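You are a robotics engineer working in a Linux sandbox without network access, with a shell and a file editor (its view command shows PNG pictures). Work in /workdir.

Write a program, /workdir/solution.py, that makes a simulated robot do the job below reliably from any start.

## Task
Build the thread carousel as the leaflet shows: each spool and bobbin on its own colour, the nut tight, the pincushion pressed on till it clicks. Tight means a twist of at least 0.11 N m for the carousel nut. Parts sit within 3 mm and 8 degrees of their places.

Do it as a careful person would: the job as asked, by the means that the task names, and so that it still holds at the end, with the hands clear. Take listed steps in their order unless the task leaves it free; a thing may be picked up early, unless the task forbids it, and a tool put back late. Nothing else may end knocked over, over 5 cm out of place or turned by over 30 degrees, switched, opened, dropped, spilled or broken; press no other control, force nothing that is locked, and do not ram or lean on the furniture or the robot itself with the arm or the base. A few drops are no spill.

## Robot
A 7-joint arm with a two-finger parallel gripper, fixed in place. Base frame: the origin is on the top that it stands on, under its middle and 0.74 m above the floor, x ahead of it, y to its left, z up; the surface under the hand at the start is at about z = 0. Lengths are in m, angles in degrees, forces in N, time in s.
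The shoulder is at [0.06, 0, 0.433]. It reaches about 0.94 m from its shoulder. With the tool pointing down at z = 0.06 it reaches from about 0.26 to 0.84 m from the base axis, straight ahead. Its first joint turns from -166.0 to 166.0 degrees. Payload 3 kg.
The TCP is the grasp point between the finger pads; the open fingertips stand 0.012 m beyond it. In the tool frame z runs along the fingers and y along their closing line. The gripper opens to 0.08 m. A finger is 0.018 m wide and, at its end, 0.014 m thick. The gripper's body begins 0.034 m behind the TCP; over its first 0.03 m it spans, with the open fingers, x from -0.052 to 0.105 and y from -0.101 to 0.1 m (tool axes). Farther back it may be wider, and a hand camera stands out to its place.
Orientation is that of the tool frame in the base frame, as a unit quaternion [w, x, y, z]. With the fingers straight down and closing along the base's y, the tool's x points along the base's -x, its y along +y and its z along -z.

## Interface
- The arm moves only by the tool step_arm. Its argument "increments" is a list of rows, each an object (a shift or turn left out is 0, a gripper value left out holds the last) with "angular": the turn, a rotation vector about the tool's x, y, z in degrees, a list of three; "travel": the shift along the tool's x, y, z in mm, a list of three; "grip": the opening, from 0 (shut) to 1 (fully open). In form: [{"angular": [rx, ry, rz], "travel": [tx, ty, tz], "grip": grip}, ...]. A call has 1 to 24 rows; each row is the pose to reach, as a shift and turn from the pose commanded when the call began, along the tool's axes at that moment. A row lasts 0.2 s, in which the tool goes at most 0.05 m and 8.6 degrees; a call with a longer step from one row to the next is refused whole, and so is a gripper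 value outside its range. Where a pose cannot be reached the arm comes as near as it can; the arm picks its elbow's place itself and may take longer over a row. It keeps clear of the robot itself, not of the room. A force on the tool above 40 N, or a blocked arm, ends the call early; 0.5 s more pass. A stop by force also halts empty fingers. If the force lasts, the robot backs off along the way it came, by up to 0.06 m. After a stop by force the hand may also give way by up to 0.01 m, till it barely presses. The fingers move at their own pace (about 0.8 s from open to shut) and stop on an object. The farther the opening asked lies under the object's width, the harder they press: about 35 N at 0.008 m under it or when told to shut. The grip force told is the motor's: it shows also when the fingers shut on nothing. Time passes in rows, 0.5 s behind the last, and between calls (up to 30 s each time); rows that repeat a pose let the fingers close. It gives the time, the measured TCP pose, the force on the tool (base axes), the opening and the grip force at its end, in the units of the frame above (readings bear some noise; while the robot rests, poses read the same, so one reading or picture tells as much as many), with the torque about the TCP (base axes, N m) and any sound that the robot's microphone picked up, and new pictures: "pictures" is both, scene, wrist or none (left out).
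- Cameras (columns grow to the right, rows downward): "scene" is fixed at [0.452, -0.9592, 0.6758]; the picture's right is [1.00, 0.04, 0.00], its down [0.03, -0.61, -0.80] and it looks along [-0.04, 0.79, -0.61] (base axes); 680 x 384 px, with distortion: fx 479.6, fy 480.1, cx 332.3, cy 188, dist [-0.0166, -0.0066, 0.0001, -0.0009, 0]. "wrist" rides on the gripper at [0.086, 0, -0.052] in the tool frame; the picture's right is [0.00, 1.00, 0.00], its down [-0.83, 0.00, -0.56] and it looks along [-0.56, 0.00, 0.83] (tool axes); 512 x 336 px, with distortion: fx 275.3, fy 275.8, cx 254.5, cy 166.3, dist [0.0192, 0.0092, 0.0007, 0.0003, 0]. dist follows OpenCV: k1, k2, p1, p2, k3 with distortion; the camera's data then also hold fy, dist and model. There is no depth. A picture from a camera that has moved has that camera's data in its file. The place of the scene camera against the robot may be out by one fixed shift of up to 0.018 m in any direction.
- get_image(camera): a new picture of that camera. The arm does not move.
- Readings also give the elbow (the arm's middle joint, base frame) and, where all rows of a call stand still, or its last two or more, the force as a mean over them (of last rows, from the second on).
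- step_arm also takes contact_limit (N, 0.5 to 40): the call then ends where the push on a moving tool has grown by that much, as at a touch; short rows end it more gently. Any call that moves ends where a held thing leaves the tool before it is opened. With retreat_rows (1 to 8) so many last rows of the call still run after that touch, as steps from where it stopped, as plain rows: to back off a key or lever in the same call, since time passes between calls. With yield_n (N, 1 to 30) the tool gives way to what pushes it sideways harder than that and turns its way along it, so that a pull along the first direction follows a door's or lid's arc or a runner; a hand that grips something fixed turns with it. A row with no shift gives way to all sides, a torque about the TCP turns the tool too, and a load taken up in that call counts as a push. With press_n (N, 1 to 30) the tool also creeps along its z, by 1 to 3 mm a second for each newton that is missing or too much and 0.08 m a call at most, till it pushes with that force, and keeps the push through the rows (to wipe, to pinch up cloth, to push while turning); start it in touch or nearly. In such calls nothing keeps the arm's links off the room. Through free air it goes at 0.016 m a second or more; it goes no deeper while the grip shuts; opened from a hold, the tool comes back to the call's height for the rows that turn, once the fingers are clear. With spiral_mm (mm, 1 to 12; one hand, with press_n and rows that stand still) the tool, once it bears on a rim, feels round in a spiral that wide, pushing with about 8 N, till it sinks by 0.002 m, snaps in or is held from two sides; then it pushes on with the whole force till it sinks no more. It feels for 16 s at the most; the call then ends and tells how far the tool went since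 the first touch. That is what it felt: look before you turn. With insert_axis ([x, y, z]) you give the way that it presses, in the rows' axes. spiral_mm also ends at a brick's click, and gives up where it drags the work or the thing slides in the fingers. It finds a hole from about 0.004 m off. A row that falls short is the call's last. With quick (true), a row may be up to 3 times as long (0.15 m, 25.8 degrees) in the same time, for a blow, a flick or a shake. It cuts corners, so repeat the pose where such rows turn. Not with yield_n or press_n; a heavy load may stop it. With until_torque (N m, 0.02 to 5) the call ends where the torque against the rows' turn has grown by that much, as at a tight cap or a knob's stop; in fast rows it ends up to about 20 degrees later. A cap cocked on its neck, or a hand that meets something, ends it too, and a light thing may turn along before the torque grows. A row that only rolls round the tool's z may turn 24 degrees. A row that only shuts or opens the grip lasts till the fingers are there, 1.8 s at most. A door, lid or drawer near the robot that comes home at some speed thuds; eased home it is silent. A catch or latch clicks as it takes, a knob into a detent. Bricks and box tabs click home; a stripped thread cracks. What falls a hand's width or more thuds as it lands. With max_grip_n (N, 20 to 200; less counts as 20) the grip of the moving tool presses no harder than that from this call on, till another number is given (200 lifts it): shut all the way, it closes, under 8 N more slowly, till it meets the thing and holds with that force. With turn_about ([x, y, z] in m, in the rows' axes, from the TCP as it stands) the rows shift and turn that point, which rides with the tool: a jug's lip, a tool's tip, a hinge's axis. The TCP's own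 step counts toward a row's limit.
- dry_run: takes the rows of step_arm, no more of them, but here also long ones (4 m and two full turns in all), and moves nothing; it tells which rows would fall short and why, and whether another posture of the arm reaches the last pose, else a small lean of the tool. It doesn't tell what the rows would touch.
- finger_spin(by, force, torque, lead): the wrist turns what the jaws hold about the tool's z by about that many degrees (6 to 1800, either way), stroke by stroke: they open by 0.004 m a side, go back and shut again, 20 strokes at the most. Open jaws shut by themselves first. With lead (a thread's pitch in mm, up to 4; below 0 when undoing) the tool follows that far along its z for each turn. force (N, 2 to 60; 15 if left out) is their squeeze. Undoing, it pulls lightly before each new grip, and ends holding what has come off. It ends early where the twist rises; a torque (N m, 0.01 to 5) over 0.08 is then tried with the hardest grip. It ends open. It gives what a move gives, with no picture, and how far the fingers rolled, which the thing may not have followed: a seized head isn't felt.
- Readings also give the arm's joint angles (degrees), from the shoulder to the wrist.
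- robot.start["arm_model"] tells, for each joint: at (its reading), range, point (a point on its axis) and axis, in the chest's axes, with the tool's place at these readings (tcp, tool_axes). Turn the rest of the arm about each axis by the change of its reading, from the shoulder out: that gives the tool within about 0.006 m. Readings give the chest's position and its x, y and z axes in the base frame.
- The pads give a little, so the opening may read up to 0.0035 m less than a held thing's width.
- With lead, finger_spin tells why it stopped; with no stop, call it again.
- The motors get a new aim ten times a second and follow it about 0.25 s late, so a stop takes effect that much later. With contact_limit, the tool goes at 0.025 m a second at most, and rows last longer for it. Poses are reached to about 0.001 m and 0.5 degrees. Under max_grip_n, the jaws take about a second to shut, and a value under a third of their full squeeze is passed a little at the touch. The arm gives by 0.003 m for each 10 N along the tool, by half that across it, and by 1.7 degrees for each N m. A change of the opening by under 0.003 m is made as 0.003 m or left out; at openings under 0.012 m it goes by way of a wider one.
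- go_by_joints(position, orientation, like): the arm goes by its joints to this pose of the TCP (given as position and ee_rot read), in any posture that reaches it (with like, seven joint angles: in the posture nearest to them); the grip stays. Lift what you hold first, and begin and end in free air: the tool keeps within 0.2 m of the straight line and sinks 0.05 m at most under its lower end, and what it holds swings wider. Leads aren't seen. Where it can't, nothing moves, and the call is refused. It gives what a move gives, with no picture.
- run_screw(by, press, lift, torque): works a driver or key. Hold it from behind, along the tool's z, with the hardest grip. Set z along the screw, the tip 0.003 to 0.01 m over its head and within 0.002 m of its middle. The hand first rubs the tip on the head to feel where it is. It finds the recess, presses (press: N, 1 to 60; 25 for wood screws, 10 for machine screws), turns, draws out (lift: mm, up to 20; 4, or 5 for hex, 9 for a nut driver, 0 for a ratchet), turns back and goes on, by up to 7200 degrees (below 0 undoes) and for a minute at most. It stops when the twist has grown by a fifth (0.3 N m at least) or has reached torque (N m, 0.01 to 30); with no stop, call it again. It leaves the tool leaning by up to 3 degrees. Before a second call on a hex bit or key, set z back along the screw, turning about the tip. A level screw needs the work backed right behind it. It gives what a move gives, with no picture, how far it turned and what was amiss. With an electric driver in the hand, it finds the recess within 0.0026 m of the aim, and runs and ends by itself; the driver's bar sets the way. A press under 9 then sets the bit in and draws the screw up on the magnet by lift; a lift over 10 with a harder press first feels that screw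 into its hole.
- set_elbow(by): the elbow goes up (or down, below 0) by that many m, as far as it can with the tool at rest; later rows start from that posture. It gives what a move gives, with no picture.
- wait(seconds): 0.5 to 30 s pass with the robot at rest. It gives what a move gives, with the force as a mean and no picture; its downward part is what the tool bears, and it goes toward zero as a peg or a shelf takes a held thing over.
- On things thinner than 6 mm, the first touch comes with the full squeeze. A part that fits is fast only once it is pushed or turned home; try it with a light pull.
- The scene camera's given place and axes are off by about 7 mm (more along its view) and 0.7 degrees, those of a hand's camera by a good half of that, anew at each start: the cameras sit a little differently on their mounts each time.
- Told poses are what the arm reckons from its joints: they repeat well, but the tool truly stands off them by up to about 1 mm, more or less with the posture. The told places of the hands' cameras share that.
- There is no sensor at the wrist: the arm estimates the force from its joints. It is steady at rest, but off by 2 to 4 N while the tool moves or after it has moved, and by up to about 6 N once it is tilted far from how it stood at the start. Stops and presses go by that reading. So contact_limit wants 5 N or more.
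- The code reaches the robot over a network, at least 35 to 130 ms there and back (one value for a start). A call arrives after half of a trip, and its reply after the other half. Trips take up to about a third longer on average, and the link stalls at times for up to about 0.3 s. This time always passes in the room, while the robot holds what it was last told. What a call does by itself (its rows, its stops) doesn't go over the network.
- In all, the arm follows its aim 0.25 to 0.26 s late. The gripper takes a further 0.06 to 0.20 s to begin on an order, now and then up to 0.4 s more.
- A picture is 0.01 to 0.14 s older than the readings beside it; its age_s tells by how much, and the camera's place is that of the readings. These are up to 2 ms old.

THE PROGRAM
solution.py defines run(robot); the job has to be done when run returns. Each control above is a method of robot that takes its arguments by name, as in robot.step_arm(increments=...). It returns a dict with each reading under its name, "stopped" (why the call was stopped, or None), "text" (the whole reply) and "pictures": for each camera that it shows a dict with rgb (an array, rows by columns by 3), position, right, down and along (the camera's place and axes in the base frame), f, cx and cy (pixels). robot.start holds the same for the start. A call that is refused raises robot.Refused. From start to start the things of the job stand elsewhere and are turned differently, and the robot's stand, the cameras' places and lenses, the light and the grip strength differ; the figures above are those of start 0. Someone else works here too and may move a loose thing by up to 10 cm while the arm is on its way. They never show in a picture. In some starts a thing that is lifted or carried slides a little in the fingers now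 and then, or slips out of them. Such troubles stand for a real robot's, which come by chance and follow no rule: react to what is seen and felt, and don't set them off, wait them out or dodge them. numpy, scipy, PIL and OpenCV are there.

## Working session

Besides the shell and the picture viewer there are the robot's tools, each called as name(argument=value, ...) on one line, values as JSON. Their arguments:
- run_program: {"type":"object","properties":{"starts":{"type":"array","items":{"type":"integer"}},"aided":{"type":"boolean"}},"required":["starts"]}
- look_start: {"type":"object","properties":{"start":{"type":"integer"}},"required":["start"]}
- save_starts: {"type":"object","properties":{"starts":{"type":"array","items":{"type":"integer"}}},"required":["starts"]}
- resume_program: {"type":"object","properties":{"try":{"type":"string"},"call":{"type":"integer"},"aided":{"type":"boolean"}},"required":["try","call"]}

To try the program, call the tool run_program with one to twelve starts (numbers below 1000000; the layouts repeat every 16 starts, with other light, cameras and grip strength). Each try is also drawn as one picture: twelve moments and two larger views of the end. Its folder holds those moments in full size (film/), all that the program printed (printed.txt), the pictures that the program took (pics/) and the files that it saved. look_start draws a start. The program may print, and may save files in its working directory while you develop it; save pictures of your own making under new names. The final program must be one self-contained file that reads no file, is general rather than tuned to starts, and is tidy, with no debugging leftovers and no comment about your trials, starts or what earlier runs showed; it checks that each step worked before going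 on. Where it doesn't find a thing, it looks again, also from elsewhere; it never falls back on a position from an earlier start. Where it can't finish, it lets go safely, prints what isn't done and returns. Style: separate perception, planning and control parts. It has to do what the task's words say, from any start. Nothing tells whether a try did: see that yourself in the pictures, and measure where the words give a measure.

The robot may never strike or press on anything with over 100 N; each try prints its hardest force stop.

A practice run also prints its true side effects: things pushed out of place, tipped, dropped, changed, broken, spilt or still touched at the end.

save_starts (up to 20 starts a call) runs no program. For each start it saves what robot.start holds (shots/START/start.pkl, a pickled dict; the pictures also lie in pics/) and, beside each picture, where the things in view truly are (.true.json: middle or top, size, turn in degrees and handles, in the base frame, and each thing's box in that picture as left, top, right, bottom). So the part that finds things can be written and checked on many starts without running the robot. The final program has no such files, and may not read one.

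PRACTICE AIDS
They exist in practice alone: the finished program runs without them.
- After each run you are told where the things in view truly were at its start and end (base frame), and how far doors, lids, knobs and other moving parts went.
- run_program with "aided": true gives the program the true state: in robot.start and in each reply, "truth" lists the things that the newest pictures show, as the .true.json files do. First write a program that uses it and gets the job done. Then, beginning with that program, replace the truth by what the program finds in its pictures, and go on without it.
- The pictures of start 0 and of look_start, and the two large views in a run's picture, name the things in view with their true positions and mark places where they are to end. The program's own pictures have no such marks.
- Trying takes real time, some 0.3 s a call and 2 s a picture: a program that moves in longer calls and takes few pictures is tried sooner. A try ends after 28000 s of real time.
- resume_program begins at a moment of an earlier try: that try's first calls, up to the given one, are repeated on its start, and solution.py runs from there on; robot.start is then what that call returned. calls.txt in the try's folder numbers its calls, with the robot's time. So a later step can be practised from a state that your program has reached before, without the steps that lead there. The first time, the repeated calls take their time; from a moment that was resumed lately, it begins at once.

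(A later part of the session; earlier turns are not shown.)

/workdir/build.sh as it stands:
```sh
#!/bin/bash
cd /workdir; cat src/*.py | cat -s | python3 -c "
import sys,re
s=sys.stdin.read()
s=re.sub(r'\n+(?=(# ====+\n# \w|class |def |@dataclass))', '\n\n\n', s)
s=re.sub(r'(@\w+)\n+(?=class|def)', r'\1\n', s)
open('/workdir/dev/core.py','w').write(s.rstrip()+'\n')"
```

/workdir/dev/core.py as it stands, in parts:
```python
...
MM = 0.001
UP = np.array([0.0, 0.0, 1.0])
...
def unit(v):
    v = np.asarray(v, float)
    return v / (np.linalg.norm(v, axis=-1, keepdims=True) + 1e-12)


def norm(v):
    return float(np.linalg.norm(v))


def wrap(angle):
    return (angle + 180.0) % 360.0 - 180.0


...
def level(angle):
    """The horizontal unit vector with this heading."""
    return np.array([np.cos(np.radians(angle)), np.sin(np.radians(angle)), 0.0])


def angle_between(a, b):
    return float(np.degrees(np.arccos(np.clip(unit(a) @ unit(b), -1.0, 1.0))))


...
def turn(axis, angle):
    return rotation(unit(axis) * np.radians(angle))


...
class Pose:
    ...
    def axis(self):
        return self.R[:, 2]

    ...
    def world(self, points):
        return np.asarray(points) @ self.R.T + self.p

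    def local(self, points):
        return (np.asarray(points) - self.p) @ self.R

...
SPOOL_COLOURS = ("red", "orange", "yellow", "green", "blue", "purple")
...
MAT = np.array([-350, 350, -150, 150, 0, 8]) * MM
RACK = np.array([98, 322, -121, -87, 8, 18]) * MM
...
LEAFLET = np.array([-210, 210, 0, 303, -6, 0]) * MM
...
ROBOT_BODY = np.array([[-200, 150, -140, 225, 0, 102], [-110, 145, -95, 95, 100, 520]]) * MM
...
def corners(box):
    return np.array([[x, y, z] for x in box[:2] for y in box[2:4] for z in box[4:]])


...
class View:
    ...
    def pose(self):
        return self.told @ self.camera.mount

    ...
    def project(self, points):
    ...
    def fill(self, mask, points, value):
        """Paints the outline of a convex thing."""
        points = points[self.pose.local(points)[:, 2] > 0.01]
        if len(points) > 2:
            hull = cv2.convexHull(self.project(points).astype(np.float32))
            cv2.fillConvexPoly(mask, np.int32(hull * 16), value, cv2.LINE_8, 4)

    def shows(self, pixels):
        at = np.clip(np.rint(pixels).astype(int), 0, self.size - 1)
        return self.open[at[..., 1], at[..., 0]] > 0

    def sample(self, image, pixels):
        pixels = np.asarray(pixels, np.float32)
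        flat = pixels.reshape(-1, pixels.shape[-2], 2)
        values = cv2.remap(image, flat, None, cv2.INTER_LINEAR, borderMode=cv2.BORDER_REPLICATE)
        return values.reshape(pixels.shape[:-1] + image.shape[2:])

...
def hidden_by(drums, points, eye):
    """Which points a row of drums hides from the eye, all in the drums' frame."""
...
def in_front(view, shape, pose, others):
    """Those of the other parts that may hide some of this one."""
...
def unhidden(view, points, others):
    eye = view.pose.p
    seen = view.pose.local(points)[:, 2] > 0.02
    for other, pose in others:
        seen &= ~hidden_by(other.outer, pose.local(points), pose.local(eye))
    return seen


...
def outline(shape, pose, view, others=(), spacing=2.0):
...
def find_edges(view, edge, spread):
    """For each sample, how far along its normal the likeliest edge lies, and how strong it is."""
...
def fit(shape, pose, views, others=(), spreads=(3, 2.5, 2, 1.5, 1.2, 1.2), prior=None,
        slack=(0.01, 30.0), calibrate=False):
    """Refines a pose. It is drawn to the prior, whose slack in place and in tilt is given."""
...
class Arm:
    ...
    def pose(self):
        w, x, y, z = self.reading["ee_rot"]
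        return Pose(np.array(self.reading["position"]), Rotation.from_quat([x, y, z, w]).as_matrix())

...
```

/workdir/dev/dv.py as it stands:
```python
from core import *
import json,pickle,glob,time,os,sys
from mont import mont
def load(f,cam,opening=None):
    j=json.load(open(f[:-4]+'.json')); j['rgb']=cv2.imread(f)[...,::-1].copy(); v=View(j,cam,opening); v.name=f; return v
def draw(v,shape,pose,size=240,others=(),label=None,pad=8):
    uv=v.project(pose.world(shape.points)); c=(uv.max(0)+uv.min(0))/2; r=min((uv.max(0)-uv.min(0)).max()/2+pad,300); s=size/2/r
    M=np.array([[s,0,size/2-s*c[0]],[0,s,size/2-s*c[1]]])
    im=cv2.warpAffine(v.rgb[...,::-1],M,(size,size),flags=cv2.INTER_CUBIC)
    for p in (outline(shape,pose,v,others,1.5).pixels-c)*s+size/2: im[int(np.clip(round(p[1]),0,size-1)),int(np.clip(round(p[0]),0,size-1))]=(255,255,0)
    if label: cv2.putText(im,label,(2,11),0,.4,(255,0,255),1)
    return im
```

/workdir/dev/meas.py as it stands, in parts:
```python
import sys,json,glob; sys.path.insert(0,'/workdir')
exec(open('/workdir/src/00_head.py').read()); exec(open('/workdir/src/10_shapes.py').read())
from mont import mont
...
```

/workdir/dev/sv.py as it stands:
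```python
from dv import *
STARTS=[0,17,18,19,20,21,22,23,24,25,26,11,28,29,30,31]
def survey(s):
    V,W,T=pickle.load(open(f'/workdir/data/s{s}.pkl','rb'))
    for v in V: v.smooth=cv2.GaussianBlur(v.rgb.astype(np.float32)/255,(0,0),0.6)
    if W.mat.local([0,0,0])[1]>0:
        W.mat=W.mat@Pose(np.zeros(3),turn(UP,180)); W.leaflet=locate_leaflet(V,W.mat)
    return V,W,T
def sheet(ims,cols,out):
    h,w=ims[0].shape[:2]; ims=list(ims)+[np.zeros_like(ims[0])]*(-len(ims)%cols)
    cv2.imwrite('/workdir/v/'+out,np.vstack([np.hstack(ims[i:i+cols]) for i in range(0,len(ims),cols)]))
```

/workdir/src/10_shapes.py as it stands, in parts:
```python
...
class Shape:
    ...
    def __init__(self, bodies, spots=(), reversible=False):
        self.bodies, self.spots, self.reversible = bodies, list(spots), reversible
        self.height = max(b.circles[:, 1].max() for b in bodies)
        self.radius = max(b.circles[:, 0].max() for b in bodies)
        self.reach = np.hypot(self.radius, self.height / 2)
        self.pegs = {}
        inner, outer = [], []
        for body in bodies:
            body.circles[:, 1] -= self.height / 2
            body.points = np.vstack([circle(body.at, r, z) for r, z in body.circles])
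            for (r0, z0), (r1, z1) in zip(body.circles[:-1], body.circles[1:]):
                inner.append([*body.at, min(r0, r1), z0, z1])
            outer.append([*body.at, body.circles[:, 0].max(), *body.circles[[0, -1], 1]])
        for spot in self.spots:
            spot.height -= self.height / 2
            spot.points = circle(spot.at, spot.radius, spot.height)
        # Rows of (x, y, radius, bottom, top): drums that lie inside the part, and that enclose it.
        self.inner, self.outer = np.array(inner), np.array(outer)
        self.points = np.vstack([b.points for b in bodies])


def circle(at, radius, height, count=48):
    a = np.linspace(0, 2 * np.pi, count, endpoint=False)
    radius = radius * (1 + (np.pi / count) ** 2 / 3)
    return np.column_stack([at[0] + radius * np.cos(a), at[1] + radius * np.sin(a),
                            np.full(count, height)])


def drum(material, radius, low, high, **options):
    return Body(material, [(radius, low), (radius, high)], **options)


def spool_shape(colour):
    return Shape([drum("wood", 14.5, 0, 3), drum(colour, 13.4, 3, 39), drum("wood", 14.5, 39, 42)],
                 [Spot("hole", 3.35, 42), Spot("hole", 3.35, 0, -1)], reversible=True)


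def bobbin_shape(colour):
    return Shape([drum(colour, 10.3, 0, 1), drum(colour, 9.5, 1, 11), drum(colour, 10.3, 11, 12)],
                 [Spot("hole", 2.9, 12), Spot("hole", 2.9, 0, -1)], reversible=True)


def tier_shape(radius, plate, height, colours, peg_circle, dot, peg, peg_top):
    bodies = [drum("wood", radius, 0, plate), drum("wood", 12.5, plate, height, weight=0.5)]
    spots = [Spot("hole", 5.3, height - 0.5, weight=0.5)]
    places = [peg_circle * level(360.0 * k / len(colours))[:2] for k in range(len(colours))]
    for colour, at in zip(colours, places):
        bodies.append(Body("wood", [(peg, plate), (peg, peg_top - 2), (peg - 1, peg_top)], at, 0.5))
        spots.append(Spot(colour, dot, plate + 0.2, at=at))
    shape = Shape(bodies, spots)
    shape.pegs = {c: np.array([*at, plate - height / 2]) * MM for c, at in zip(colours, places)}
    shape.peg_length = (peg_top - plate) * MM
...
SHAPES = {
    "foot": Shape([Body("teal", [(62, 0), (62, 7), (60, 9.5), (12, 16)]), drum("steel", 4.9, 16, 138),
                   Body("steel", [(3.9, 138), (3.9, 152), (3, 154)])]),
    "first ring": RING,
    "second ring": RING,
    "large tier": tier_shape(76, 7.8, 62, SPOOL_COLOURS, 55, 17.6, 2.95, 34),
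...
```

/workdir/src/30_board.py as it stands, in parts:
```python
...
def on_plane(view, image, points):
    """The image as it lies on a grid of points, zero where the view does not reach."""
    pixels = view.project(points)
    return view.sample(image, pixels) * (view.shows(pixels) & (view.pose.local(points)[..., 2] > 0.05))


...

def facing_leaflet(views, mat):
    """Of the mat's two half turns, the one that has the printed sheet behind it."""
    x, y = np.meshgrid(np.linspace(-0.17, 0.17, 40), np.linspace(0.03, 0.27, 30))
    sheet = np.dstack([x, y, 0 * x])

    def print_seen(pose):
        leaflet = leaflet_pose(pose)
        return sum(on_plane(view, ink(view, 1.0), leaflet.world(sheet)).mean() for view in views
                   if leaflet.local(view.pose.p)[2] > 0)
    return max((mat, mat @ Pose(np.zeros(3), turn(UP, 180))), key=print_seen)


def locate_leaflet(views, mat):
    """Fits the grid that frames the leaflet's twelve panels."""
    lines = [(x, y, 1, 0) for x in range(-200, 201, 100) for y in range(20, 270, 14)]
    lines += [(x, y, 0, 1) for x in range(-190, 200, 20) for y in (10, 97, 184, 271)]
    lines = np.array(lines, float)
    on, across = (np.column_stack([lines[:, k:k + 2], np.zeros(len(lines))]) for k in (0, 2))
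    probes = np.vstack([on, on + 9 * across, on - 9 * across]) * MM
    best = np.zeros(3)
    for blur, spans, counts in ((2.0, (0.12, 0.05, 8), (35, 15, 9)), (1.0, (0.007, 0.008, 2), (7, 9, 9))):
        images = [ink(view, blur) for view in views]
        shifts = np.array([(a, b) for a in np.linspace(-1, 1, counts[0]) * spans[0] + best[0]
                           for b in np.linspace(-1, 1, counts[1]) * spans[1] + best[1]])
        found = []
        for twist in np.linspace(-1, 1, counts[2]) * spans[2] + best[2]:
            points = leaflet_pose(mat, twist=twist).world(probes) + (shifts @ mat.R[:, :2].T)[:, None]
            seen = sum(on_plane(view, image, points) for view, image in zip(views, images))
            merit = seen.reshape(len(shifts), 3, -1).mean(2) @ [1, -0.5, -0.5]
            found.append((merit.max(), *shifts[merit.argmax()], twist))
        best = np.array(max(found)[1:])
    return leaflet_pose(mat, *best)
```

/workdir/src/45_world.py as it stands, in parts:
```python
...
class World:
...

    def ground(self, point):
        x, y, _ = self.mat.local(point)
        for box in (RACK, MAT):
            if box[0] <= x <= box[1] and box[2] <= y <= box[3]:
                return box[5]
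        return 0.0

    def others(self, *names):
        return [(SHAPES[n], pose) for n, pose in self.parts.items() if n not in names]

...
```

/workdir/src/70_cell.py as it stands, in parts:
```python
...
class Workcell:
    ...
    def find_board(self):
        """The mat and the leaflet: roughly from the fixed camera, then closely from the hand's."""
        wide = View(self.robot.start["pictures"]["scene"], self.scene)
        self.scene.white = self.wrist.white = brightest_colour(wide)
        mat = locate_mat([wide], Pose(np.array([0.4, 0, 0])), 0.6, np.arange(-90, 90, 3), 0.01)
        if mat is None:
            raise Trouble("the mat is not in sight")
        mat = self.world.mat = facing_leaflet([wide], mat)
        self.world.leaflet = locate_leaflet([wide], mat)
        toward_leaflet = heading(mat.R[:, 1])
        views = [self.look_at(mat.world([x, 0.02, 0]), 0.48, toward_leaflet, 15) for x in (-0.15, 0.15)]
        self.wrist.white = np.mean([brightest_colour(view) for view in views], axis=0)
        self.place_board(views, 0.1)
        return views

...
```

View /workdir/v/a.png

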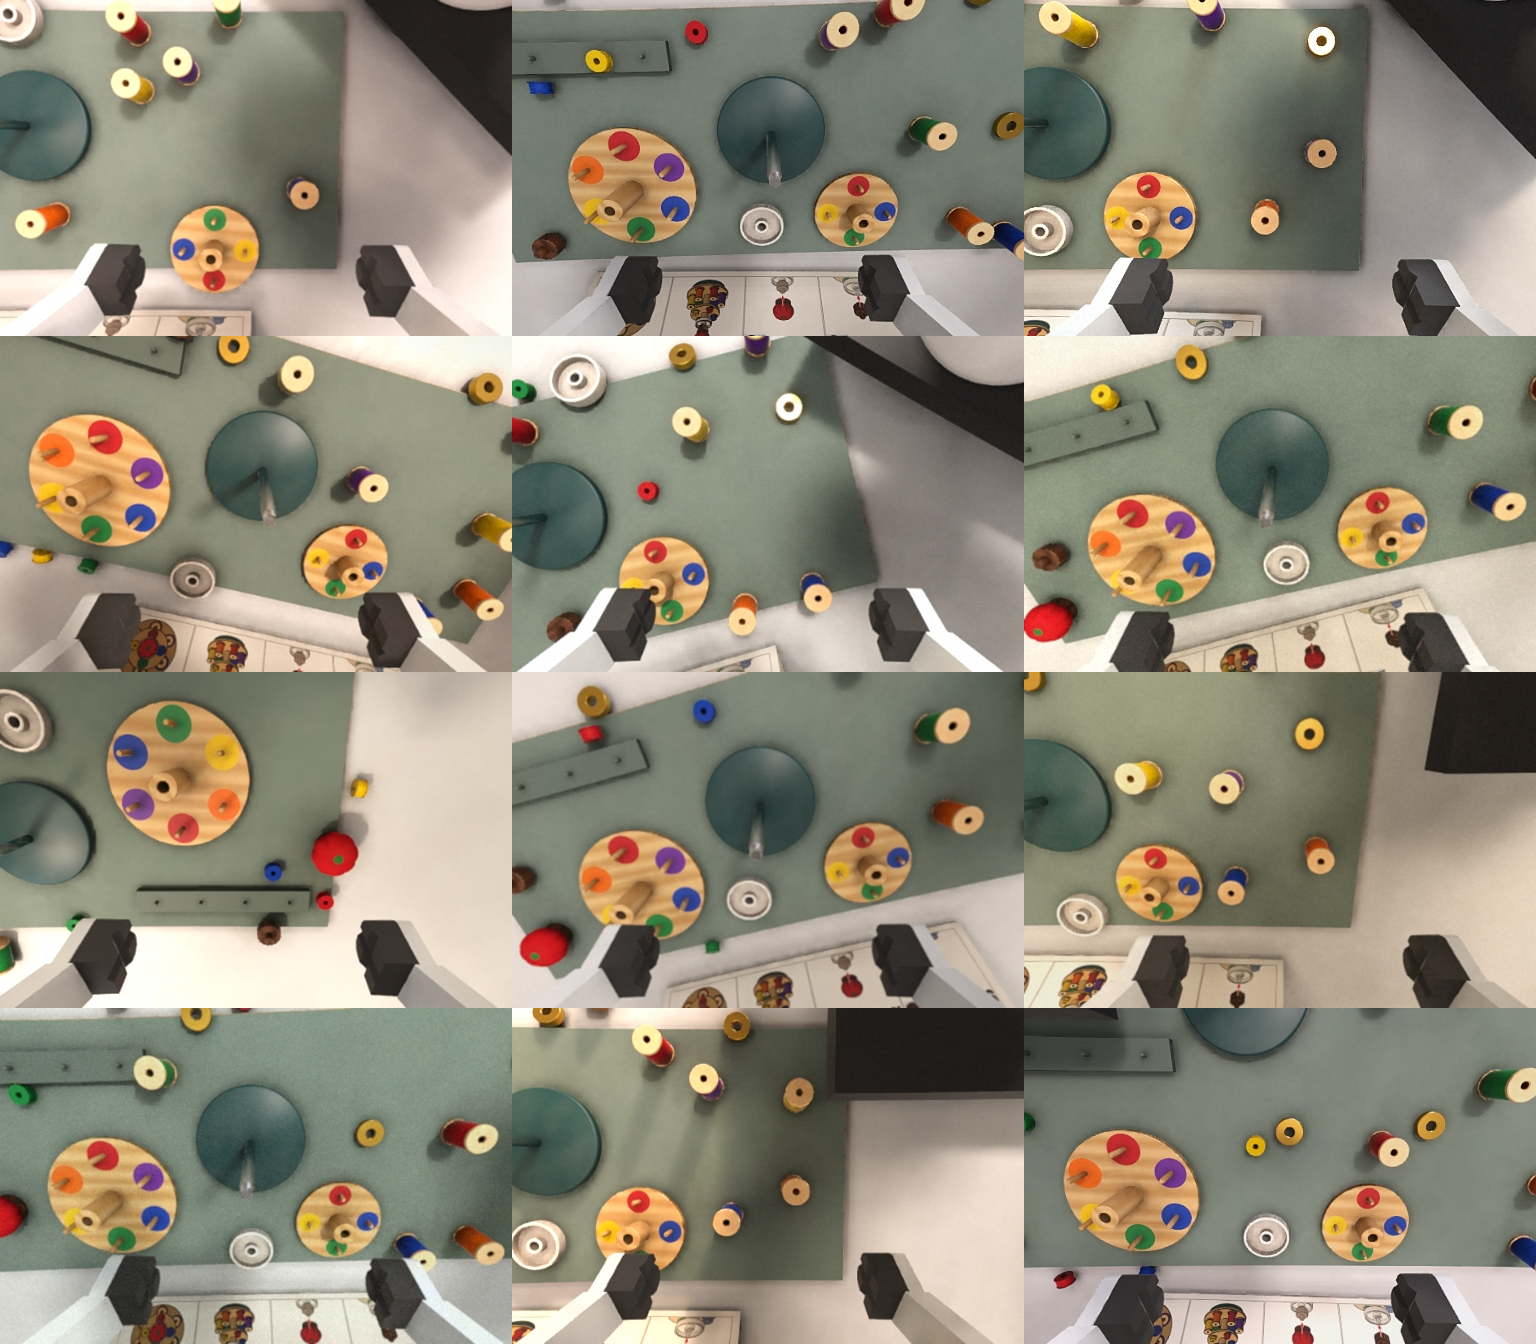

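```bash
cd /workdir; python3 - <<'E'
import re
s=open('src/10_shapes.py').read()
s=s.replace('''        self.points = np.vstack([b.points for b in bodies])

''','''        self.points = np.vstack([b.points for b in bodies])
        self.skin = Skin(self)


class Skin:
    """Points spread over a shape's surface, each with its material and its area along its normal."""

    def __init__(self, shape):
        spacing = np.sqrt(shape.radius * (shape.radius + shape.height) / 40)
        points, areas, materials = [], [], []
        for body in shape.bodies:
            profile = np.vstack([[0, body.circles[0, 1]], body.circles, [0, body.circles[-1, 1]]])
            for start, end in zip(profile[:-1], profile[1:]):
                count = int(np.ceil(norm(end - start) / spacing))
                wide, rise = (end - start) / count
                for r, z in start + np.outer(np.arange(count) + 0.5, [wide, rise]):
                    n = int(2 * np.pi * r / spacing) + 3
                    ring = circle((0, 0), 1.0, 0.0, n) @ turn(UP, 137.0 * len(points))
                    points.append(r * ring + [*body.at, z])
                    areas.append((rise * ring - wide * UP) * 2 * np.pi * r / n)
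                    materials += [body.material] * n
        points, areas, materials = np.vstack(points), np.vstack(areas), np.array(materials, object)
        for spot in shape.spots:
            if spot.material != "rim":
                materials[(np.linalg.norm(points[:, :2] - spot.at, axis=1) < spot.radius)
                          & (np.abs(points[:, 2] - spot.height) < 1.5 * MM)] = spot.material
        probes = points + 0.3 * MM * unit(areas)
        buried = ((np.linalg.norm(probes[:, None, :2] - shape.inner[:, :2], axis=2) < shape.inner[:, 2])
                  & (probes[:, 2:] > shape.inner[:, 3]) & (probes[:, 2:] < shape.inner[:, 4])).any(1)
        keep = ~buried & (materials != "hole")
        self.points, self.areas, self.materials = points[keep], areas[keep], materials[keep]

''')
open('src/10_shapes.py','w').write(s)
E
./build.sh; cd dev; cat > stats.py <<'E'
from sv import *
def hs(rgb):
    s=rgb.sum(-1)+0.06; u=(2*rgb[...,0]-rgb[...,1]-rgb[...,2])/2/s; v=(rgb[...,1]-rgb[...,2])*.866/s
    return np.degrees(np.arctan2(v,u)),np.hypot(u,v),rgb.max(-1)
print({k:len(s.skin.points) for k,s in SHAPES.items()})
for s in STARTS:
    V,W,T=survey(s); w=V[0].camera.white
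    x,y=np.meshgrid(np.linspace(-.33,.33,30),np.linspace(-.13,.13,15)); G=W.mat.world(np.dstack([x,y,0*x+.008])).reshape(-1,3)
    m=np.vstack([v.sample(v.smooth,v.project(G))[v.shows(v.project(G))] for v in V]); mc=np.median(m/m.mean(1,keepdims=True),0)
    out=[]
    for t in T:
        nm={'cotton spool':'red spool','machine bobbin':'red bobbin'}.get(t['name'])
        if not nm: continue
        sk=SHAPES[nm].skin; P=Pose(np.array(t['centre'])); c=[]
        for v in V:
            p=P.world(sk.points); ok=((unit(v.pose.p-p)*unit(sk.areas)).sum(1)>.3)&(sk.materials=='red')&v.shows(v.project(p))
            if ok.any(): c.append(v.sample(v.smooth,v.project(p[ok]))/w)
        h,sa,l=hs(np.median(np.vstack(c),0)); out.append('%4.0f/%.2f'%(h,sa))
    print(s,'white',w.round(2),'mat/white',(mc/w).round(3),' '.join(out))
E
python3 stats.py
```

```text
{'foot': 187, 'first ring': 317, 'second ring': 317, 'large tier': 312, 'small tier': 285, 'dish': 331, 'nut': 267, 'pincushion': 300, 'red spool': 304, 'orange spool': 304, 'yellow spool': 304, 'green spool': 304, 'blue spool': 304, 'purple spool': 304, 'red bobbin': 345, 'yellow bobbin': 345, 'green bobbin': 345, 'blue bobbin': 345}
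0 white [1.08 0.99 0.93] mat/white [0.957 1.06  0.986]  126/0.22    2/0.41  -69/0.16   45/0.36 -133/0.33   21/0.44 -139/0.31   -3/0.50  137/0.29   49/0.36
17 white [1.03 0.99 0.98] mat/white [0.95  1.063 0.987]  127/0.26    2/0.43  -81/0.22   42/0.28 -131/0.35   20/0.46 -140/0.31   -3/0.50  141/0.23   51/0.40
18 white [1.05 1.   0.95] mat/white [0.976 1.065 0.96 ]  118/0.18   -0/0.50  -84/0.23   47/0.41 -132/0.36   20/0.47 -131/0.37   -2/0.54  136/0.31   50/0.40
19 white [1.09 0.99 0.91] mat/white [0.96  1.06  0.985]  123/0.25    5/0.38  -74/0.15   47/0.42 -130/0.25   21/0.45 -131/0.36   -2/0.50  134/0.26   48/0.31
20 white [1.05 1.   0.95] mat/white [0.958 1.062 0.979]  127/0.27    1/0.47  -78/0.17   48/0.39 -132/0.30   22/0.40 -136/0.38   -2/0.50  126/0.23   49/0.30
21 white [1.06 1.01 0.93] mat/white [0.954 1.064 0.982]  124/0.24    2/0.49  -66/0.13   46/0.29 -132/0.27   19/0.44 -134/0.38   -2/0.47  138/0.27   48/0.35
22 white [1.07 1.   0.92] mat/white [0.967 1.065 0.972]   87/0.14    1/0.50  -74/0.20   45/0.41 -129/0.29   19/0.47 -135/0.39   -2/0.49  133/0.28   47/0.35
23 white [1.05 1.   0.95] mat/white [0.955 1.064 0.98 ]  124/0.24    1/0.52  -83/0.23   46/0.37 -127/0.27   20/0.44 -136/0.34   -2/0.40  132/0.21   51/0.36
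24 white [1.1  1.01 0.89] mat/white [0.968 1.064 0.968]   70/0.14    7/0.29  -74/0.19   47/0.35 -129/0.27   22/0.41 -135/0.36   -2/0.49  131/0.24   47/0.29
25 white [1.01 1.01 0.98] mat/white [0.954 1.063 0.98 ]  128/0.25    1/0.46  -81/0.20   41/0.24 -131/0.27   21/0.44 -127/0.26   -1/0.36  138/0.30   49/0.28
26 white [1.1 1.  0.9] mat/white [0.975 1.064 0.962]  113/0.17    2/0.46  -81/0.21   46/0.42 -135/0.33   20/0.47 -136/0.38   -1/0.42  135/0.31   51/0.36
11 white [1.04 0.98 0.97] mat/white [0.961 1.062 0.979]  130/0.27    0/0.44  -77/0.18   38/0.26 -134/0.36   22/0.45 -133/0.41   -2/0.44  138/0.31   50/0.36
28 white [1.07 1.02 0.91] mat/white [0.967 1.062 0.971]  121/0.24    2/0.47  -79/0.21   35/0.20 -133/0.35   21/0.41 -136/0.37   -2/0.46  129/0.19   51/0.37
29 white [1.06 1.01 0.93] mat/white [0.957 1.06  0.986]  116/0.18    4/0.45  -79/0.21   47/0.38 -131/0.28   21/0.45 -134/0.30   -1/0.48  135/0.28   54/0.34
30 white [0.96 1.03 1.01] mat/white [0.961 1.062 0.97 ]  127/0.26    0/0.46  -80/0.18   45/0.43 -133/0.28   21/0.46 -137/0.26   -2/0.52  138/0.29   49/0.34
31 white [1.01 1.01 0.98] mat/white [0.951 1.065 0.983]   74/0.14   -1/0.53 -132/0.29 -135/0.38   -2/0.48  138/0.29   49/0.40
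```

```bash
cd /workdir/dev; cat >> sv.py <<'E'
def named(T):
    o={}; it={'cotton spool':iter('green red purple yellow blue orange'.split()),'machine bobbin':iter('blue red green yellow'.split()),'bearing ring':iter(['first','second'])}
    for t in T:
        n=t['name']
        if n in it: n=next(it[n])+' '+n.split()[1]
        n={'carousel foot':'foot','button dish':'dish','carousel nut':'nut','round pincushion':'pincushion'}.get(n,n)
        if n in SHAPES: o[n]=t
    return o
E
cat > stats.py <<'E'
from sv import *
import collections
def hs(rgb):
    s=rgb.sum(-1)+0.06; u=(2*rgb[...,0]-rgb[...,1]-rgb[...,2])/2/s; v=(rgb[...,1]-rgb[...,2])*.866/s
    return np.degrees(np.arctan2(v,u)),np.hypot(u,v),rgb.max(-1)
D=collections.defaultdict(list)
for s in STARTS[:-1]:
    V,W,T=survey(s); w=V[0].camera.white; N=named(T)
    P={n:Pose(np.array(t['centre']),turn(UP,t['yaw']-90)) for n,t in N.items()}
    up=[n for n in P if abs(P[n].p[2]-.008-SHAPES[n].height/2)<.0006]
    for n in up:
        sh=SHAPES[n]; oth=[(SHAPES[k],P[k]) for k in P if k!=n]; sk=sh.skin; p=P[n].world(sk.points)
        for v in V:
            px=v.project(p); ok=((unit(v.pose.p-p)*unit(sk.areas@P[n].R.T)).sum(1)>.45)&v.shows(px)&unhidden(v,p,oth)&~hidden_by(sh.inner,sk.points+.0005*unit(sk.areas),P[n].local(v.pose.p))
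            if not ok.any(): continue
            c=v.sample(v.smooth,px[ok])/w
            for m in set(sk.materials[ok]): D[(m,n.split()[-1])].append(c[sk.materials[ok]==m])
    x,y=np.meshgrid(np.linspace(-.42,.42,40),np.linspace(-.23,.18,20)); G=W.mat.world(np.dstack([x,y,0*x+.004])).reshape(-1,3); on=((abs(x)<.34)&(abs(y)<.14)).ravel(); off=((abs(x)>.36)|(abs(y)>.16)).ravel()
    oth=[(SHAPES[k],P[k]) for k in P]; far=np.min([np.linalg.norm(G-P[k].p,axis=1)-SHAPES[k].reach for k in P],0)>.01
    for v in V:
        px=v.project(G); ok=v.shows(px)&unhidden(v,G,oth)&far
        for m,k in (('mat',on),('table',off)):
            if (ok&k).any(): D[(m,'')].append(v.sample(v.smooth,px[ok&k])/w)
for k in sorted(D):
    c=np.vstack(D[k]); h,sa,l=hs(c); h0=np.median(h); h=h0+wrap(h-h0); q=[5,20,50,80,95]
    print('%-16s'%' '.join(k),len(c),'hue',np.percentile(h,q).round(),'sat',np.percentile(sa,q).round(2),'val',np.percentile(l,q).round(2))
E
python3 stats.py
```

```text
blue bobbin      6513 hue [-141. -135. -134. -133. -131.] sat [0.11 0.26 0.41 0.44 0.47] val [0.23 0.37 0.56 0.65 0.73]
blue spool       1639 hue [-134. -133. -132. -116.   17.] sat [0.05 0.14 0.38 0.44 0.47] val [0.15 0.21 0.28 0.35 0.45]
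blue tier        1231 hue [-132. -131. -129. -118.  -12.] sat [0.05 0.14 0.28 0.33 0.36] val [0.41 0.48 0.56 0.65 0.71]
brass ring       13072 hue [ 40.  42.  44.  57. 180.] sat [0.02 0.11 0.23 0.28 0.31] val [0.25 0.46 0.69 0.88 0.98]
green bobbin     7410 hue [130. 133. 135. 137. 138.] sat [0.12 0.22 0.31 0.35 0.38] val [0.2  0.33 0.45 0.53 0.61]
green spool      1345 hue [ 50.  95. 131. 134. 136.] sat [0.13 0.18 0.29 0.34 0.36] val [0.14 0.18 0.23 0.29 0.37]
green tier       1289 hue [ 50.  82. 113. 130. 133.] sat [0.14 0.16 0.2  0.25 0.28] val [0.36 0.42 0.48 0.55 0.63]
mat              30665 hue [100. 120. 132. 139. 145.] sat [0.03 0.03 0.03 0.03 0.04] val [0.31 0.41 0.49 0.56 0.62]
orange spool     1889 hue [18. 19. 20. 21. 25.] sat [0.21 0.39 0.5  0.54 0.55] val [0.26 0.33 0.44 0.56 0.68]
orange tier      490 hue [20. 21. 22. 24. 27.] sat [0.28 0.33 0.38 0.43 0.45] val [0.76 0.81 0.87 0.91 0.94]
purple spool     1305 hue [-89. -86. -82. -44.   9.] sat [0.1  0.13 0.24 0.27 0.29] val [0.14 0.19 0.24 0.32 0.39]
purple tier      850 hue [-86. -84. -81. -64. -32.] sat [0.1  0.14 0.19 0.22 0.24] val [0.42 0.49 0.56 0.62 0.69]
red bobbin       7490 hue [-3. -2. -2. -0.  5.] sat [0.13 0.34 0.52 0.57 0.62] val [0.27 0.43 0.62 0.72 0.79]
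red spool        1595 hue [-2. -1. -0.  9. 20.] sat [0.21 0.36 0.53 0.59 0.62] val [0.21 0.26 0.32 0.4  0.48]
red tier         1367 hue [-1. -1.  4. 11. 18.] sat [0.22 0.3  0.39 0.45 0.48] val [0.56 0.63 0.72 0.8  0.87]
steel foot       659 hue [  4.  34. 120. 177. 205.] sat [0.   0.01 0.03 0.08 0.13] val [0.15 0.22 0.43 0.62 0.79]
table            18129 hue [-177. -157. -129.   13.   39.] sat [0.   0.   0.01 0.02 0.04] val [0.3  0.65 0.82 0.94 1.03]
teal foot        7839 hue [159. 172. 177. 180. 183.] sat [0.04 0.06 0.08 0.1  0.11] val [0.18 0.26 0.33 0.41 0.52]
white dish       15786 hue [ 28.  31.  35.  53. 151.] sat [0.01 0.01 0.03 0.04 0.05] val [0.36 0.54 0.71 0.83 0.92]
wood spool       18894 hue [31. 34. 39. 53. 68.] sat [0.05 0.07 0.11 0.14 0.16] val [0.34 0.68 0.82 0.92 0.95]
wood tier        23178 hue [18. 32. 35. 38. 46.] sat [0.11 0.14 0.17 0.2  0.27] val [0.42 0.61 0.76 0.87 0.92]
yellow bobbin    6001 hue [45. 48. 50. 54. 57.] sat [0.17 0.29 0.37 0.43 0.47] val [0.35 0.59 0.82 0.91 0.94]
yellow spool     1098 hue [40. 44. 46. 47. 49.] sat [0.25 0.34 0.44 0.47 0.48] val [0.28 0.34 0.43 0.53 0.61]
yellow tier      909 hue [44. 47. 48. 50. 54.] sat [0.25 0.3  0.35 0.38 0.4 ] val [0.7  0.77 0.85 0.92 0.94]
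```

```bash
cd /workdir; cat > src/35_find.py <<'E'

# =============================================================================
# Perception: finding parts by their colours
# =============================================================================

# Hue and its half width in degrees, then the ranges of saturation and of brightness.
PAINTS = {
    "red": (0, 8, 0.30, 1, 0, 2), "orange": (21, 5, 0.33, 1, 0, 2), "yellow": (51, 8, 0.29, 1, 0, 2),
    "green": (128, 20, 0.16, 1, 0, 2), "blue": (-133, 12, 0.18, 1, 0, 2),
    "purple": (-80, 20, 0.13, 1, 0, 2), "wood": (44, 17, 0.07, 0.22, 0.3, 2),
    "brass": (44, 8, 0.16, 0.31, 0.2, 2), "teal": (178, 14, 0.06, 0.15, 0, 0.6),
    "brown": (16, 8, 0.14, 0.32, 0, 0.45), "white": (30, 60, 0, 0.055, 0.45, 2),
}
LEADING_PAINT = {"foot": "teal", "ring": "brass", "tier": "wood", "dish": "white", "nut": "brown",
                 "pincushion": "red"}


def leading_paint(name):
    return LEADING_PAINT.get(name.split()[-1], name.split()[0])


def hues(view):
    """Hue, saturation and brightness of each pixel, with the camera's tint taken out."""
    if "hues" not in view.cache:
        r, g, b = np.moveaxis(view.smooth / view.camera.white, 2, 0)
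        u, v = r - (g + b) / 2, 0.866 * (g - b)
        view.cache["hues"] = (np.degrees(np.arctan2(v, u)), np.hypot(u, v) / (r + g + b + 0.06),
                              np.maximum(np.maximum(r, g), b))
    return view.cache["hues"]


def busyness(view):
    """0 on plain surfaces and straight edges, 1 where edges run several ways, as on a small part."""
    if "busy" not in view.cache:
        light = np.log(view.smooth.mean(2) + 0.15)
        dx, dy = (cv2.Sobel(light, cv2.CV_32F, *order, scale=1 / 8) for order in ((1, 0), (0, 1)))
        blur = 0.005 * view.f[0] / max(view.pose.p[2], 0.1)
        a, b, c = (cv2.GaussianBlur(m, (0, 0), blur) for m in (dx * dx, dx * dy, dy * dy))
        weaker = np.sqrt(np.maximum((a + c) / 2 - np.hypot((a - c) / 2, b), 0))
        view.cache["busy"] = np.clip((weaker - 0.005) / 0.008, 0, 1)
    return view.cache["busy"]


def likeness(view, paint):
    """1 where a pixel has this paint, -1 where it has not, 0 where it is too dark to tell."""
    if paint not in PAINTS:
        return np.zeros(view.open.shape, np.float32)
    if paint not in view.cache:
        hue, saturation, value = hues(view)
        middle, half, weak, strong, dark, bright = PAINTS[paint]
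        off_hue = (np.abs(wrap(hue - middle)) - half) / (0.4 * half + 2)
        if paint == "white":
            off_hue = np.minimum(off_hue, (saturation - 0.015) / 0.01)
        off = np.max([off_hue, (weak - saturation) / (0.4 * weak + 0.01), (saturation - strong) / 0.06,
                      (dark - value) / 0.15, (value - bright) / 0.15], axis=0)
        share = np.clip(1 - off, 0, 1)
        if paint == "white":
            share *= busyness(view)
        if paint in ("brass", "wood"):
            glare = np.clip((view.smooth[..., :2].min(2) - 0.9) / 0.05, 0, 1) * busyness(view)
            share = np.maximum(share, 0.8 * glare)
        view.cache[paint] = ((2 * share - 1) * np.clip((value - 0.05) / 0.1, 0, 1)).astype(np.float32)
    return view.cache[paint]


def unexplained(view, world, *without):
    """1 for the pixels that show neither the leaflet, the robot nor a part already placed."""
    mask = view.open.copy()
    view.fill(mask, world.leaflet.world(corners(LEAFLET)), 0)
    for box in ROBOT_BODY:
        view.fill(mask, corners(box), 0)
    for shape, pose in world.others(*without):
        for body in shape.bodies:
            view.fill(mask, pose.world(body.points), 0)
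    return cv2.erode(mask, np.ones((3, 3), np.uint8)).astype(np.float32)


def paint_scores(shape, p, R, views, masks):
    """For many poses, the area whose colours agree less the area that does not, and the area seen."""
    skin = shape.skin
    points = p[:, None] + skin.points @ R.transpose(0, 2, 1)
    agreeing, seen = np.zeros((2, len(p)))
    for view, mask in zip(views, masks):
        toward = np.einsum("hi,hij->hj", unit(view.pose.p - p), R)
        areas = np.maximum(toward @ skin.areas.T, 0) * min(1.0, 0.35 / norm(view.pose.p - p[0]))
        at = np.clip(np.rint(view.project(points)).astype(int), 0, view.size - 1)
        at = at[..., 1] * view.size[0] + at[..., 0]
        areas *= mask.ravel()[at]
        for paint in set(skin.materials) & set(PAINTS):
            own = skin.materials == paint
            agreeing += (areas[:, own] * likeness(view, paint).ravel()[at[:, own]]).sum(1)
            seen += areas[:, own].sum(1)
    return agreeing / shape.reach ** 2, seen / shape.reach ** 2


def edge_score(shape, pose, views, others):
    """The share of the model's outline that lies on edges in the pictures."""
    found = total = 0.0
    for view in views:
        edge = outline(shape, pose, view, in_front(view, shape, pose, others))
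        if len(edge.points) >= 8:
            offsets, strengths = find_edges(view, edge, 1.5)
            found += edge.weights @ (np.exp(-(offsets / 1.2) ** 2) * np.minimum(strengths / 0.04, 1))
            total += edge.weights.sum()
    return found / (total + 10)


def attitudes(shape):
    """The ways in which a part may lie, and how unusual each is."""
    if shape.pegs:
        return np.array([turn(UP, a) for a in range(0, 360, 15)]), np.zeros(24)
    tilts = [(0, 1, 0.0), (18, 6, 0.06), (38, 10, 0.08), (64, 12, 0.12), (90, 24, 0.03)]
    if shape.radius > 0.04:
        tilts = tilts[:1]
    elif not shape.reversible:
        tilts = tilts[:3] + [(75, 12, 0.2), (105, 12, 0.2), (180, 1, 0.2)]
    found = [(turn(level(a), tilt), oddness) for tilt, count, oddness in tilts
             for a in np.arange(count) * 360 / count if tilt != 90 or a < 180]
    return np.array([R for R, _ in found]), np.array([oddness for _, oddness in found])


def resting_height(world, shape, p, R):
    """How high the middle of the part lies when it touches the ground, for many poses."""
    rim = shape.points[::4] @ R.transpose(0, 2, 1)
    return (world.ground(p[:, None] + rim) - rim[..., 2]).max(1)


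@dataclass
class Sighting:
    pose: Pose
    paint: float
    edges: float
    seen: float

    @property
    def merit(self):
        return (self.paint + 1.5 * self.edges) * self.seen / (self.seen + 0.5)

    @property
    def sure(self):
        return self.paint > 0.15 and self.edges > 0.4 and self.seen > 0.5


class Finder:
    """Looks for one part in some views, among the other parts of the world."""

    def __init__(self, world, name, views):
        self.world, self.name, self.shape = world, name, SHAPES[name]
        self.views, self.others = views, world.others(name)
        self.masks = [unexplained(view, world, name) for view in views]

    def best_views(self, point, count=5):
        """The nearest views that show the point, with their masks."""
        ranked = sorted((norm(view.pose.p - point), k) for k, view in enumerate(self.views)
                        if view.shows(view.project(point)) and view.pose.local(point)[2] > 0.03)
        chosen = [k for _, k in ranked[:count]]
        return [self.views[k] for k in chosen], [self.masks[k] for k in chosen]

    def judge(self, pose):
        views, masks = self.best_views(pose.p)
        agreeing, seen = paint_scores(self.shape, pose.p[None], pose.R[None], views, masks)
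        return Sighting(pose, agreeing[0] / (seen[0] + 1e-6),
                        edge_score(self.shape, pose, views, self.others), seen[0])

    def refine(self, pose, spreads=(4, 3, 2.5, 2, 1.5, 1.2)):
        """Fits the edges; a part that all but stands flat on the ground is set flat."""
        views, _ = self.best_views(pose.p)
        if not views:
            return Sighting(pose, 0.0, 0.0, 0.0)
        pose = fit(self.shape, pose, views, self.others, spreads, slack=(0.005, 20.0))
        if self.shape.reversible and pose.axis[2] < 0:
            pose = pose @ Pose(np.zeros(3), turn([1, 0, 0], 180))
        return self.judge(pose)

    def places(self, middle, half_sizes, count):
        """Points of a rectangle round the pose middle where the part's leading paint gathers."""
        cell, height = 0.004, min(self.shape.height / 2, 0.008) + MAT[5]
        x, y = np.meshgrid(*(np.arange(-half, half, cell) for half in half_sizes))
        grid = middle.world(np.dstack([x, y, 0 * x]))
        grid[..., 2] = height
        blur = 0.45 * self.shape.radius / cell
        votes, seen = np.zeros((2, *x.shape), np.float32)
        for view, mask in zip(self.views, self.masks):
            paint = np.maximum(likeness(view, leading_paint(self.name)), 0)
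            votes += on_plane(view, paint * mask, grid)
            seen += on_plane(view, mask, grid)
        votes = cv2.GaussianBlur(votes, (0, 0), blur) / (cv2.GaussianBlur(seen, (0, 0), blur) + 0.5)
        peaks = (votes >= cv2.dilate(votes, np.ones((5, 5)))) & (votes > max(0.03, 0.3 * votes.max()))
        return grid[peaks][np.argsort(-votes[peaks])[:count]]

    def guesses(self, place, count):
        """The poses near a place whose colours agree best, each in another attitude."""
        views, masks = self.best_views(place, 4)
        axes, oddness = attitudes(self.shape)
        p = np.tile(place, (len(axes), 1))
        ring = np.vstack([np.zeros(3), circle((0, 0), 1.0, 0.0, 7)])
        R = np.repeat(axes, len(ring), axis=0)
        for step in np.array([0.55, 0.4, 0.25, 0.14, 0.08]) * max(self.shape.reach, 0.015):
            tried = (p[:, None] + step * ring).reshape(-1, 3)
            tried[:, 2] = resting_height(self.world, self.shape, tried, R)
            scores = paint_scores(self.shape, tried, R, views, masks)[0].reshape(len(axes), -1)
            p = tried.reshape(len(axes), -1, 3)[np.arange(len(axes)), scores.argmax(1)]
        scores = scores.max(1) - oddness * np.abs(scores).max()
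        return [Pose(p[k], axes[k]) for k in np.argsort(-scores)[:count] if scores[k] > 0]

    def search(self, middle, half_sizes):
        """The best sighting within a rectangle, or None."""
        found = [self.refine(pose) for place in self.places(middle, half_sizes, 4)
                 for pose in self.guesses(place, 1 if self.shape.radius > 0.04 else 3)]
        return max(found, key=lambda sighting: sighting.merit, default=None)
E
python3 - <<'E'
s=open('/workdir/src/45_world.py').read()
s=s.replace('''    def ground(self, point):
        x, y, _ = self.mat.local(point)
        for box in (RACK, MAT):
            if box[0] <= x <= box[1] and box[2] <= y <= box[3]:
                return box[5]
        return 0.0
''','''    def ground(self, points):
        x, y, _ = np.moveaxis(self.mat.local(points), -1, 0)
        return np.max([box[5] * ((box[0] <= x) & (x <= box[1]) & (box[2] <= y) & (y <= box[3]))
                       for box in (RACK, MAT)], axis=0)
''')
open('/workdir/src/45_world.py','w').write(s)
s=open('/workdir/src/30_board.py').read()
a=s.index('def facing_leaflet'); b=s.index('def locate_leaflet')
s=s[:a]+s[b:]
open('/workdir/src/30_board.py','w').write(s)
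s=open('/workdir/src/70_cell.py').read()
s=s.replace('''        mat = self.world.mat = facing_leaflet([wide], mat)
''','''        if mat.local(wide.pose.p)[1] > 0:
            mat = mat @ Pose(np.zeros(3), turn(UP, 180))
        self.world.mat = mat
''')
open('/workdir/src/70_cell.py','w').write(s)
E
./build.sh; cd dev; cat > det.py <<'E'
from sv import *
from multiprocessing import Pool
ORDER=['large tier','foot','small tier','pincushion','dish']+[c+' spool' for c in SPOOL_COLOURS]+['nut','red bobbin','green bobbin','blue bobbin','yellow bobbin','first ring','second ring']
def one(s):
    V,W,T=survey(s); N=named(T); W.parts={}; out=[]; t=time.time(); S={}
    for n in ORDER:
        f=Finder(W,n,V).search(W.mat,(.47,.27)); S[n]=f
        if f is None: out.append(n+' NONE'); continue
        W.parts[n]=f.pose
        kind=n.split()[-1]; c=[np.array(t['centre']) for k,t in N.items() if (k==n or (kind=='ring' or s==31) and k.split()[-1]==kind)]
        e=min([norm(x-f.pose.p) for x in c])*1e3 if c else -1
        if e>2 or not f.sure or f.edges<.55: out.append('%s e%.1f tilt%.0f p%.2f e%.2f s%.1f'%(n,e,angle_between(f.pose.axis,UP),f.paint,f.edges,f.seen))
    pickle.dump((W,S),open(f'/workdir/data/d{s}.pkl','wb'))
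    return '%d %.0fs '%(s,time.time()-t)+' | '.join(out)
if __name__=='__main__':
    cv2.setNumThreads(1)
    with Pool(2) as p:
        for r in p.imap(one,[int(a) for a in sys.argv[1:]] or STARTS): print(r)
E
OMP_NUM_THREADS=1 OPENBLAS_NUM_THREADS=1 python3 det.py
```

```text
0 13s dish e2.8 tilt15 p0.70 e0.54 s9.9 | green spool e2.2 tilt1 p0.21 e0.73 s4.6 | yellow bobbin e6.5 tilt85 p0.78 e0.51 s10.0 | second ring e2.6 tilt17 p0.60 e0.75 s10.3
17 10s 
18 11s foot e3.7 tilt2 p0.58 e0.71 s5.1
19 10s yellow bobbin e2.2 tilt83 p0.64 e0.67 s10.5 | second ring e2.7 tilt15 p0.62 e0.69 s10.0
20 9s foot e6.2 tilt3 p0.65 e0.49 s5.2 | blue spool e2.1 tilt4 p0.64 e0.72 s5.6 | purple spool e2.1 tilt3 p0.48 e0.74 s2.7 | yellow bobbin e3.7 tilt38 p0.57 e0.52 s8.6 | second ring e2.5 tilt8 p0.64 e0.78 s6.6
21 9s foot e6.1 tilt3 p0.73 e0.64 s5.1 | dish e2.2 tilt2 p0.75 e0.72 s13.3
22 9s second ring e2.9 tilt17 p0.61 e0.74 s10.8
23 9s foot e2.8 tilt1 p0.68 e0.75 s4.9 | dish e2.2 tilt1 p0.83 e0.72 s13.9 | blue spool e2.5 tilt3 p0.56 e0.72 s5.5 | yellow bobbin e2.3 tilt5 p0.67 e0.77 s12.0
24 9s foot e3.9 tilt2 p0.52 e0.49 s5.0 | green bobbin e4.8 tilt35 p0.65 e0.55 s8.9 | first ring e3.2 tilt17 p0.96 e0.81 s6.5 | second ring e1.6 tilt1 p0.11 e0.78 s9.9
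25 9s small tier e2.2 tilt1 p0.69 e0.80 s8.3 | dish e3.2 tilt4 p0.81 e0.71 s12.7 | green spool e4.2 tilt1 p0.61 e0.57 s8.2 | red bobbin e2.8 tilt25 p0.60 e0.54 s10.2 | yellow bobbin e1.5 tilt75 p0.46 e0.53 s11.0 | first ring e2.3 tilt16 p0.73 e0.68 s11.1
26 10s 
11 11s foot e49.4 tilt6 p-0.61 e0.24 s0.1 | first ring e2.9 tilt20 p0.66 e0.72 s10.3
28 10s foot e4.2 tilt3 p0.64 e0.73 s4.1 | small tier e2.2 tilt0 p0.74 e0.82 s8.5
29 11s foot e3.7 tilt2 p0.70 e0.70 s5.1 | nut e-1.0 tilt24 p0.05 e0.53 s7.3
30 9s first ring e2.6 tilt16 p0.94 e0.83 s6.2 | second ring e2.9 tilt18 p0.27 e0.78 s10.8
31 9s red spool e2.5 tilt14 p0.62 e0.75 s2.7 | orange spool e101.0 tilt1 p0.77 e0.82 s4.4 | yellow spool e151.5 tilt0 p0.76 e0.82 s6.9 | green spool e2.8 tilt88 p0.67 e0.75 s1.5 | purple spool e92.7 tilt2 p0.61 e0.78 s6.8 | first ring e243.2 tilt18 p0.89 e0.75 s11.7 | second ring e2.1 tilt18 p0.59 e0.71 s11.9
```

```bash
cd /workdir/dev; cat > show.py <<'E'
from sv import *
ims=[]
for a in sys.argv[1:]:
    s,n=a.split(':'); V,W,T=survey(int(s)); W,S=pickle.load(open(f'/workdir/data/d{s}.pkl','rb')); N=named(T)
    P=W.parts[n]; f=Finder(W,n,V); c=np.array(N[n]['centre']) if n in N else P.p
    print(a,'err',((P.p-c)*1e3).round(1),'axis',P.axis.round(2),'z',round(c[2],4),N.get(n,{}).get('size'))
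    vs=f.best_views(c,4)[0]; vs+=vs[-1:]*(4-len(vs))
    for v in vs: ims.append(draw(v,SHAPES[n],P,170,W.others(n),a))
sheet(ims,8,'a.png')
E
python3 show.py "0:dish" "0:yellow bobbin" "0:second ring" "20:foot" "21:foot" "11:foot" "29:nut" "20:yellow bobbin" "24:green bobbin" "25:green spool"
```

```text
0:dish err [-0.5  0.1  2.8] axis [ 0.22 -0.13  0.97] z 0.014 [0.056, 0.056, 0.012]
0:yellow bobbin err [-2.5  2.6  5.4] axis [0.59 0.81 0.09] z 0.009 [0.021, 0.021, 0.012]
0:second ring err [-43.8  65.1   3.3] axis [-0.27 -0.13  0.95] z 0.011 [0.03, 0.03, 0.008]
20:foot err [-6.  -0.   1.7] axis [-0.06 -0.    1.  ] z 0.085 [0.124, 0.124, 0.154]
21:foot err [-5.9 -1.1  1.4] axis [-0.06 -0.01  1.  ] z 0.085 [0.124, 0.124, 0.154]
11:foot err [-25.1 -42.5   1.2] axis [-0.1   0.05  0.99] z 0.083 [0.124, 0.124, 0.154]
29:nut err [0. 0. 0.] axis [0.34 0.21 0.92] z 0.0158 None
20:yellow bobbin err [1.8 1.3 2.9] axis [ 0.58 -0.22  0.79] z 0.006 [0.021, 0.021, 0.012]
24:green bobbin err [-2.1 -1.   4.2] axis [ 0.49 -0.3   0.82] z 0.006 [0.021, 0.021, 0.012]
25:green spool err [0.8 1.6 3.8] axis [0.   0.02 1.  ] z 0.029 [0.029, 0.029, 0.042]
```

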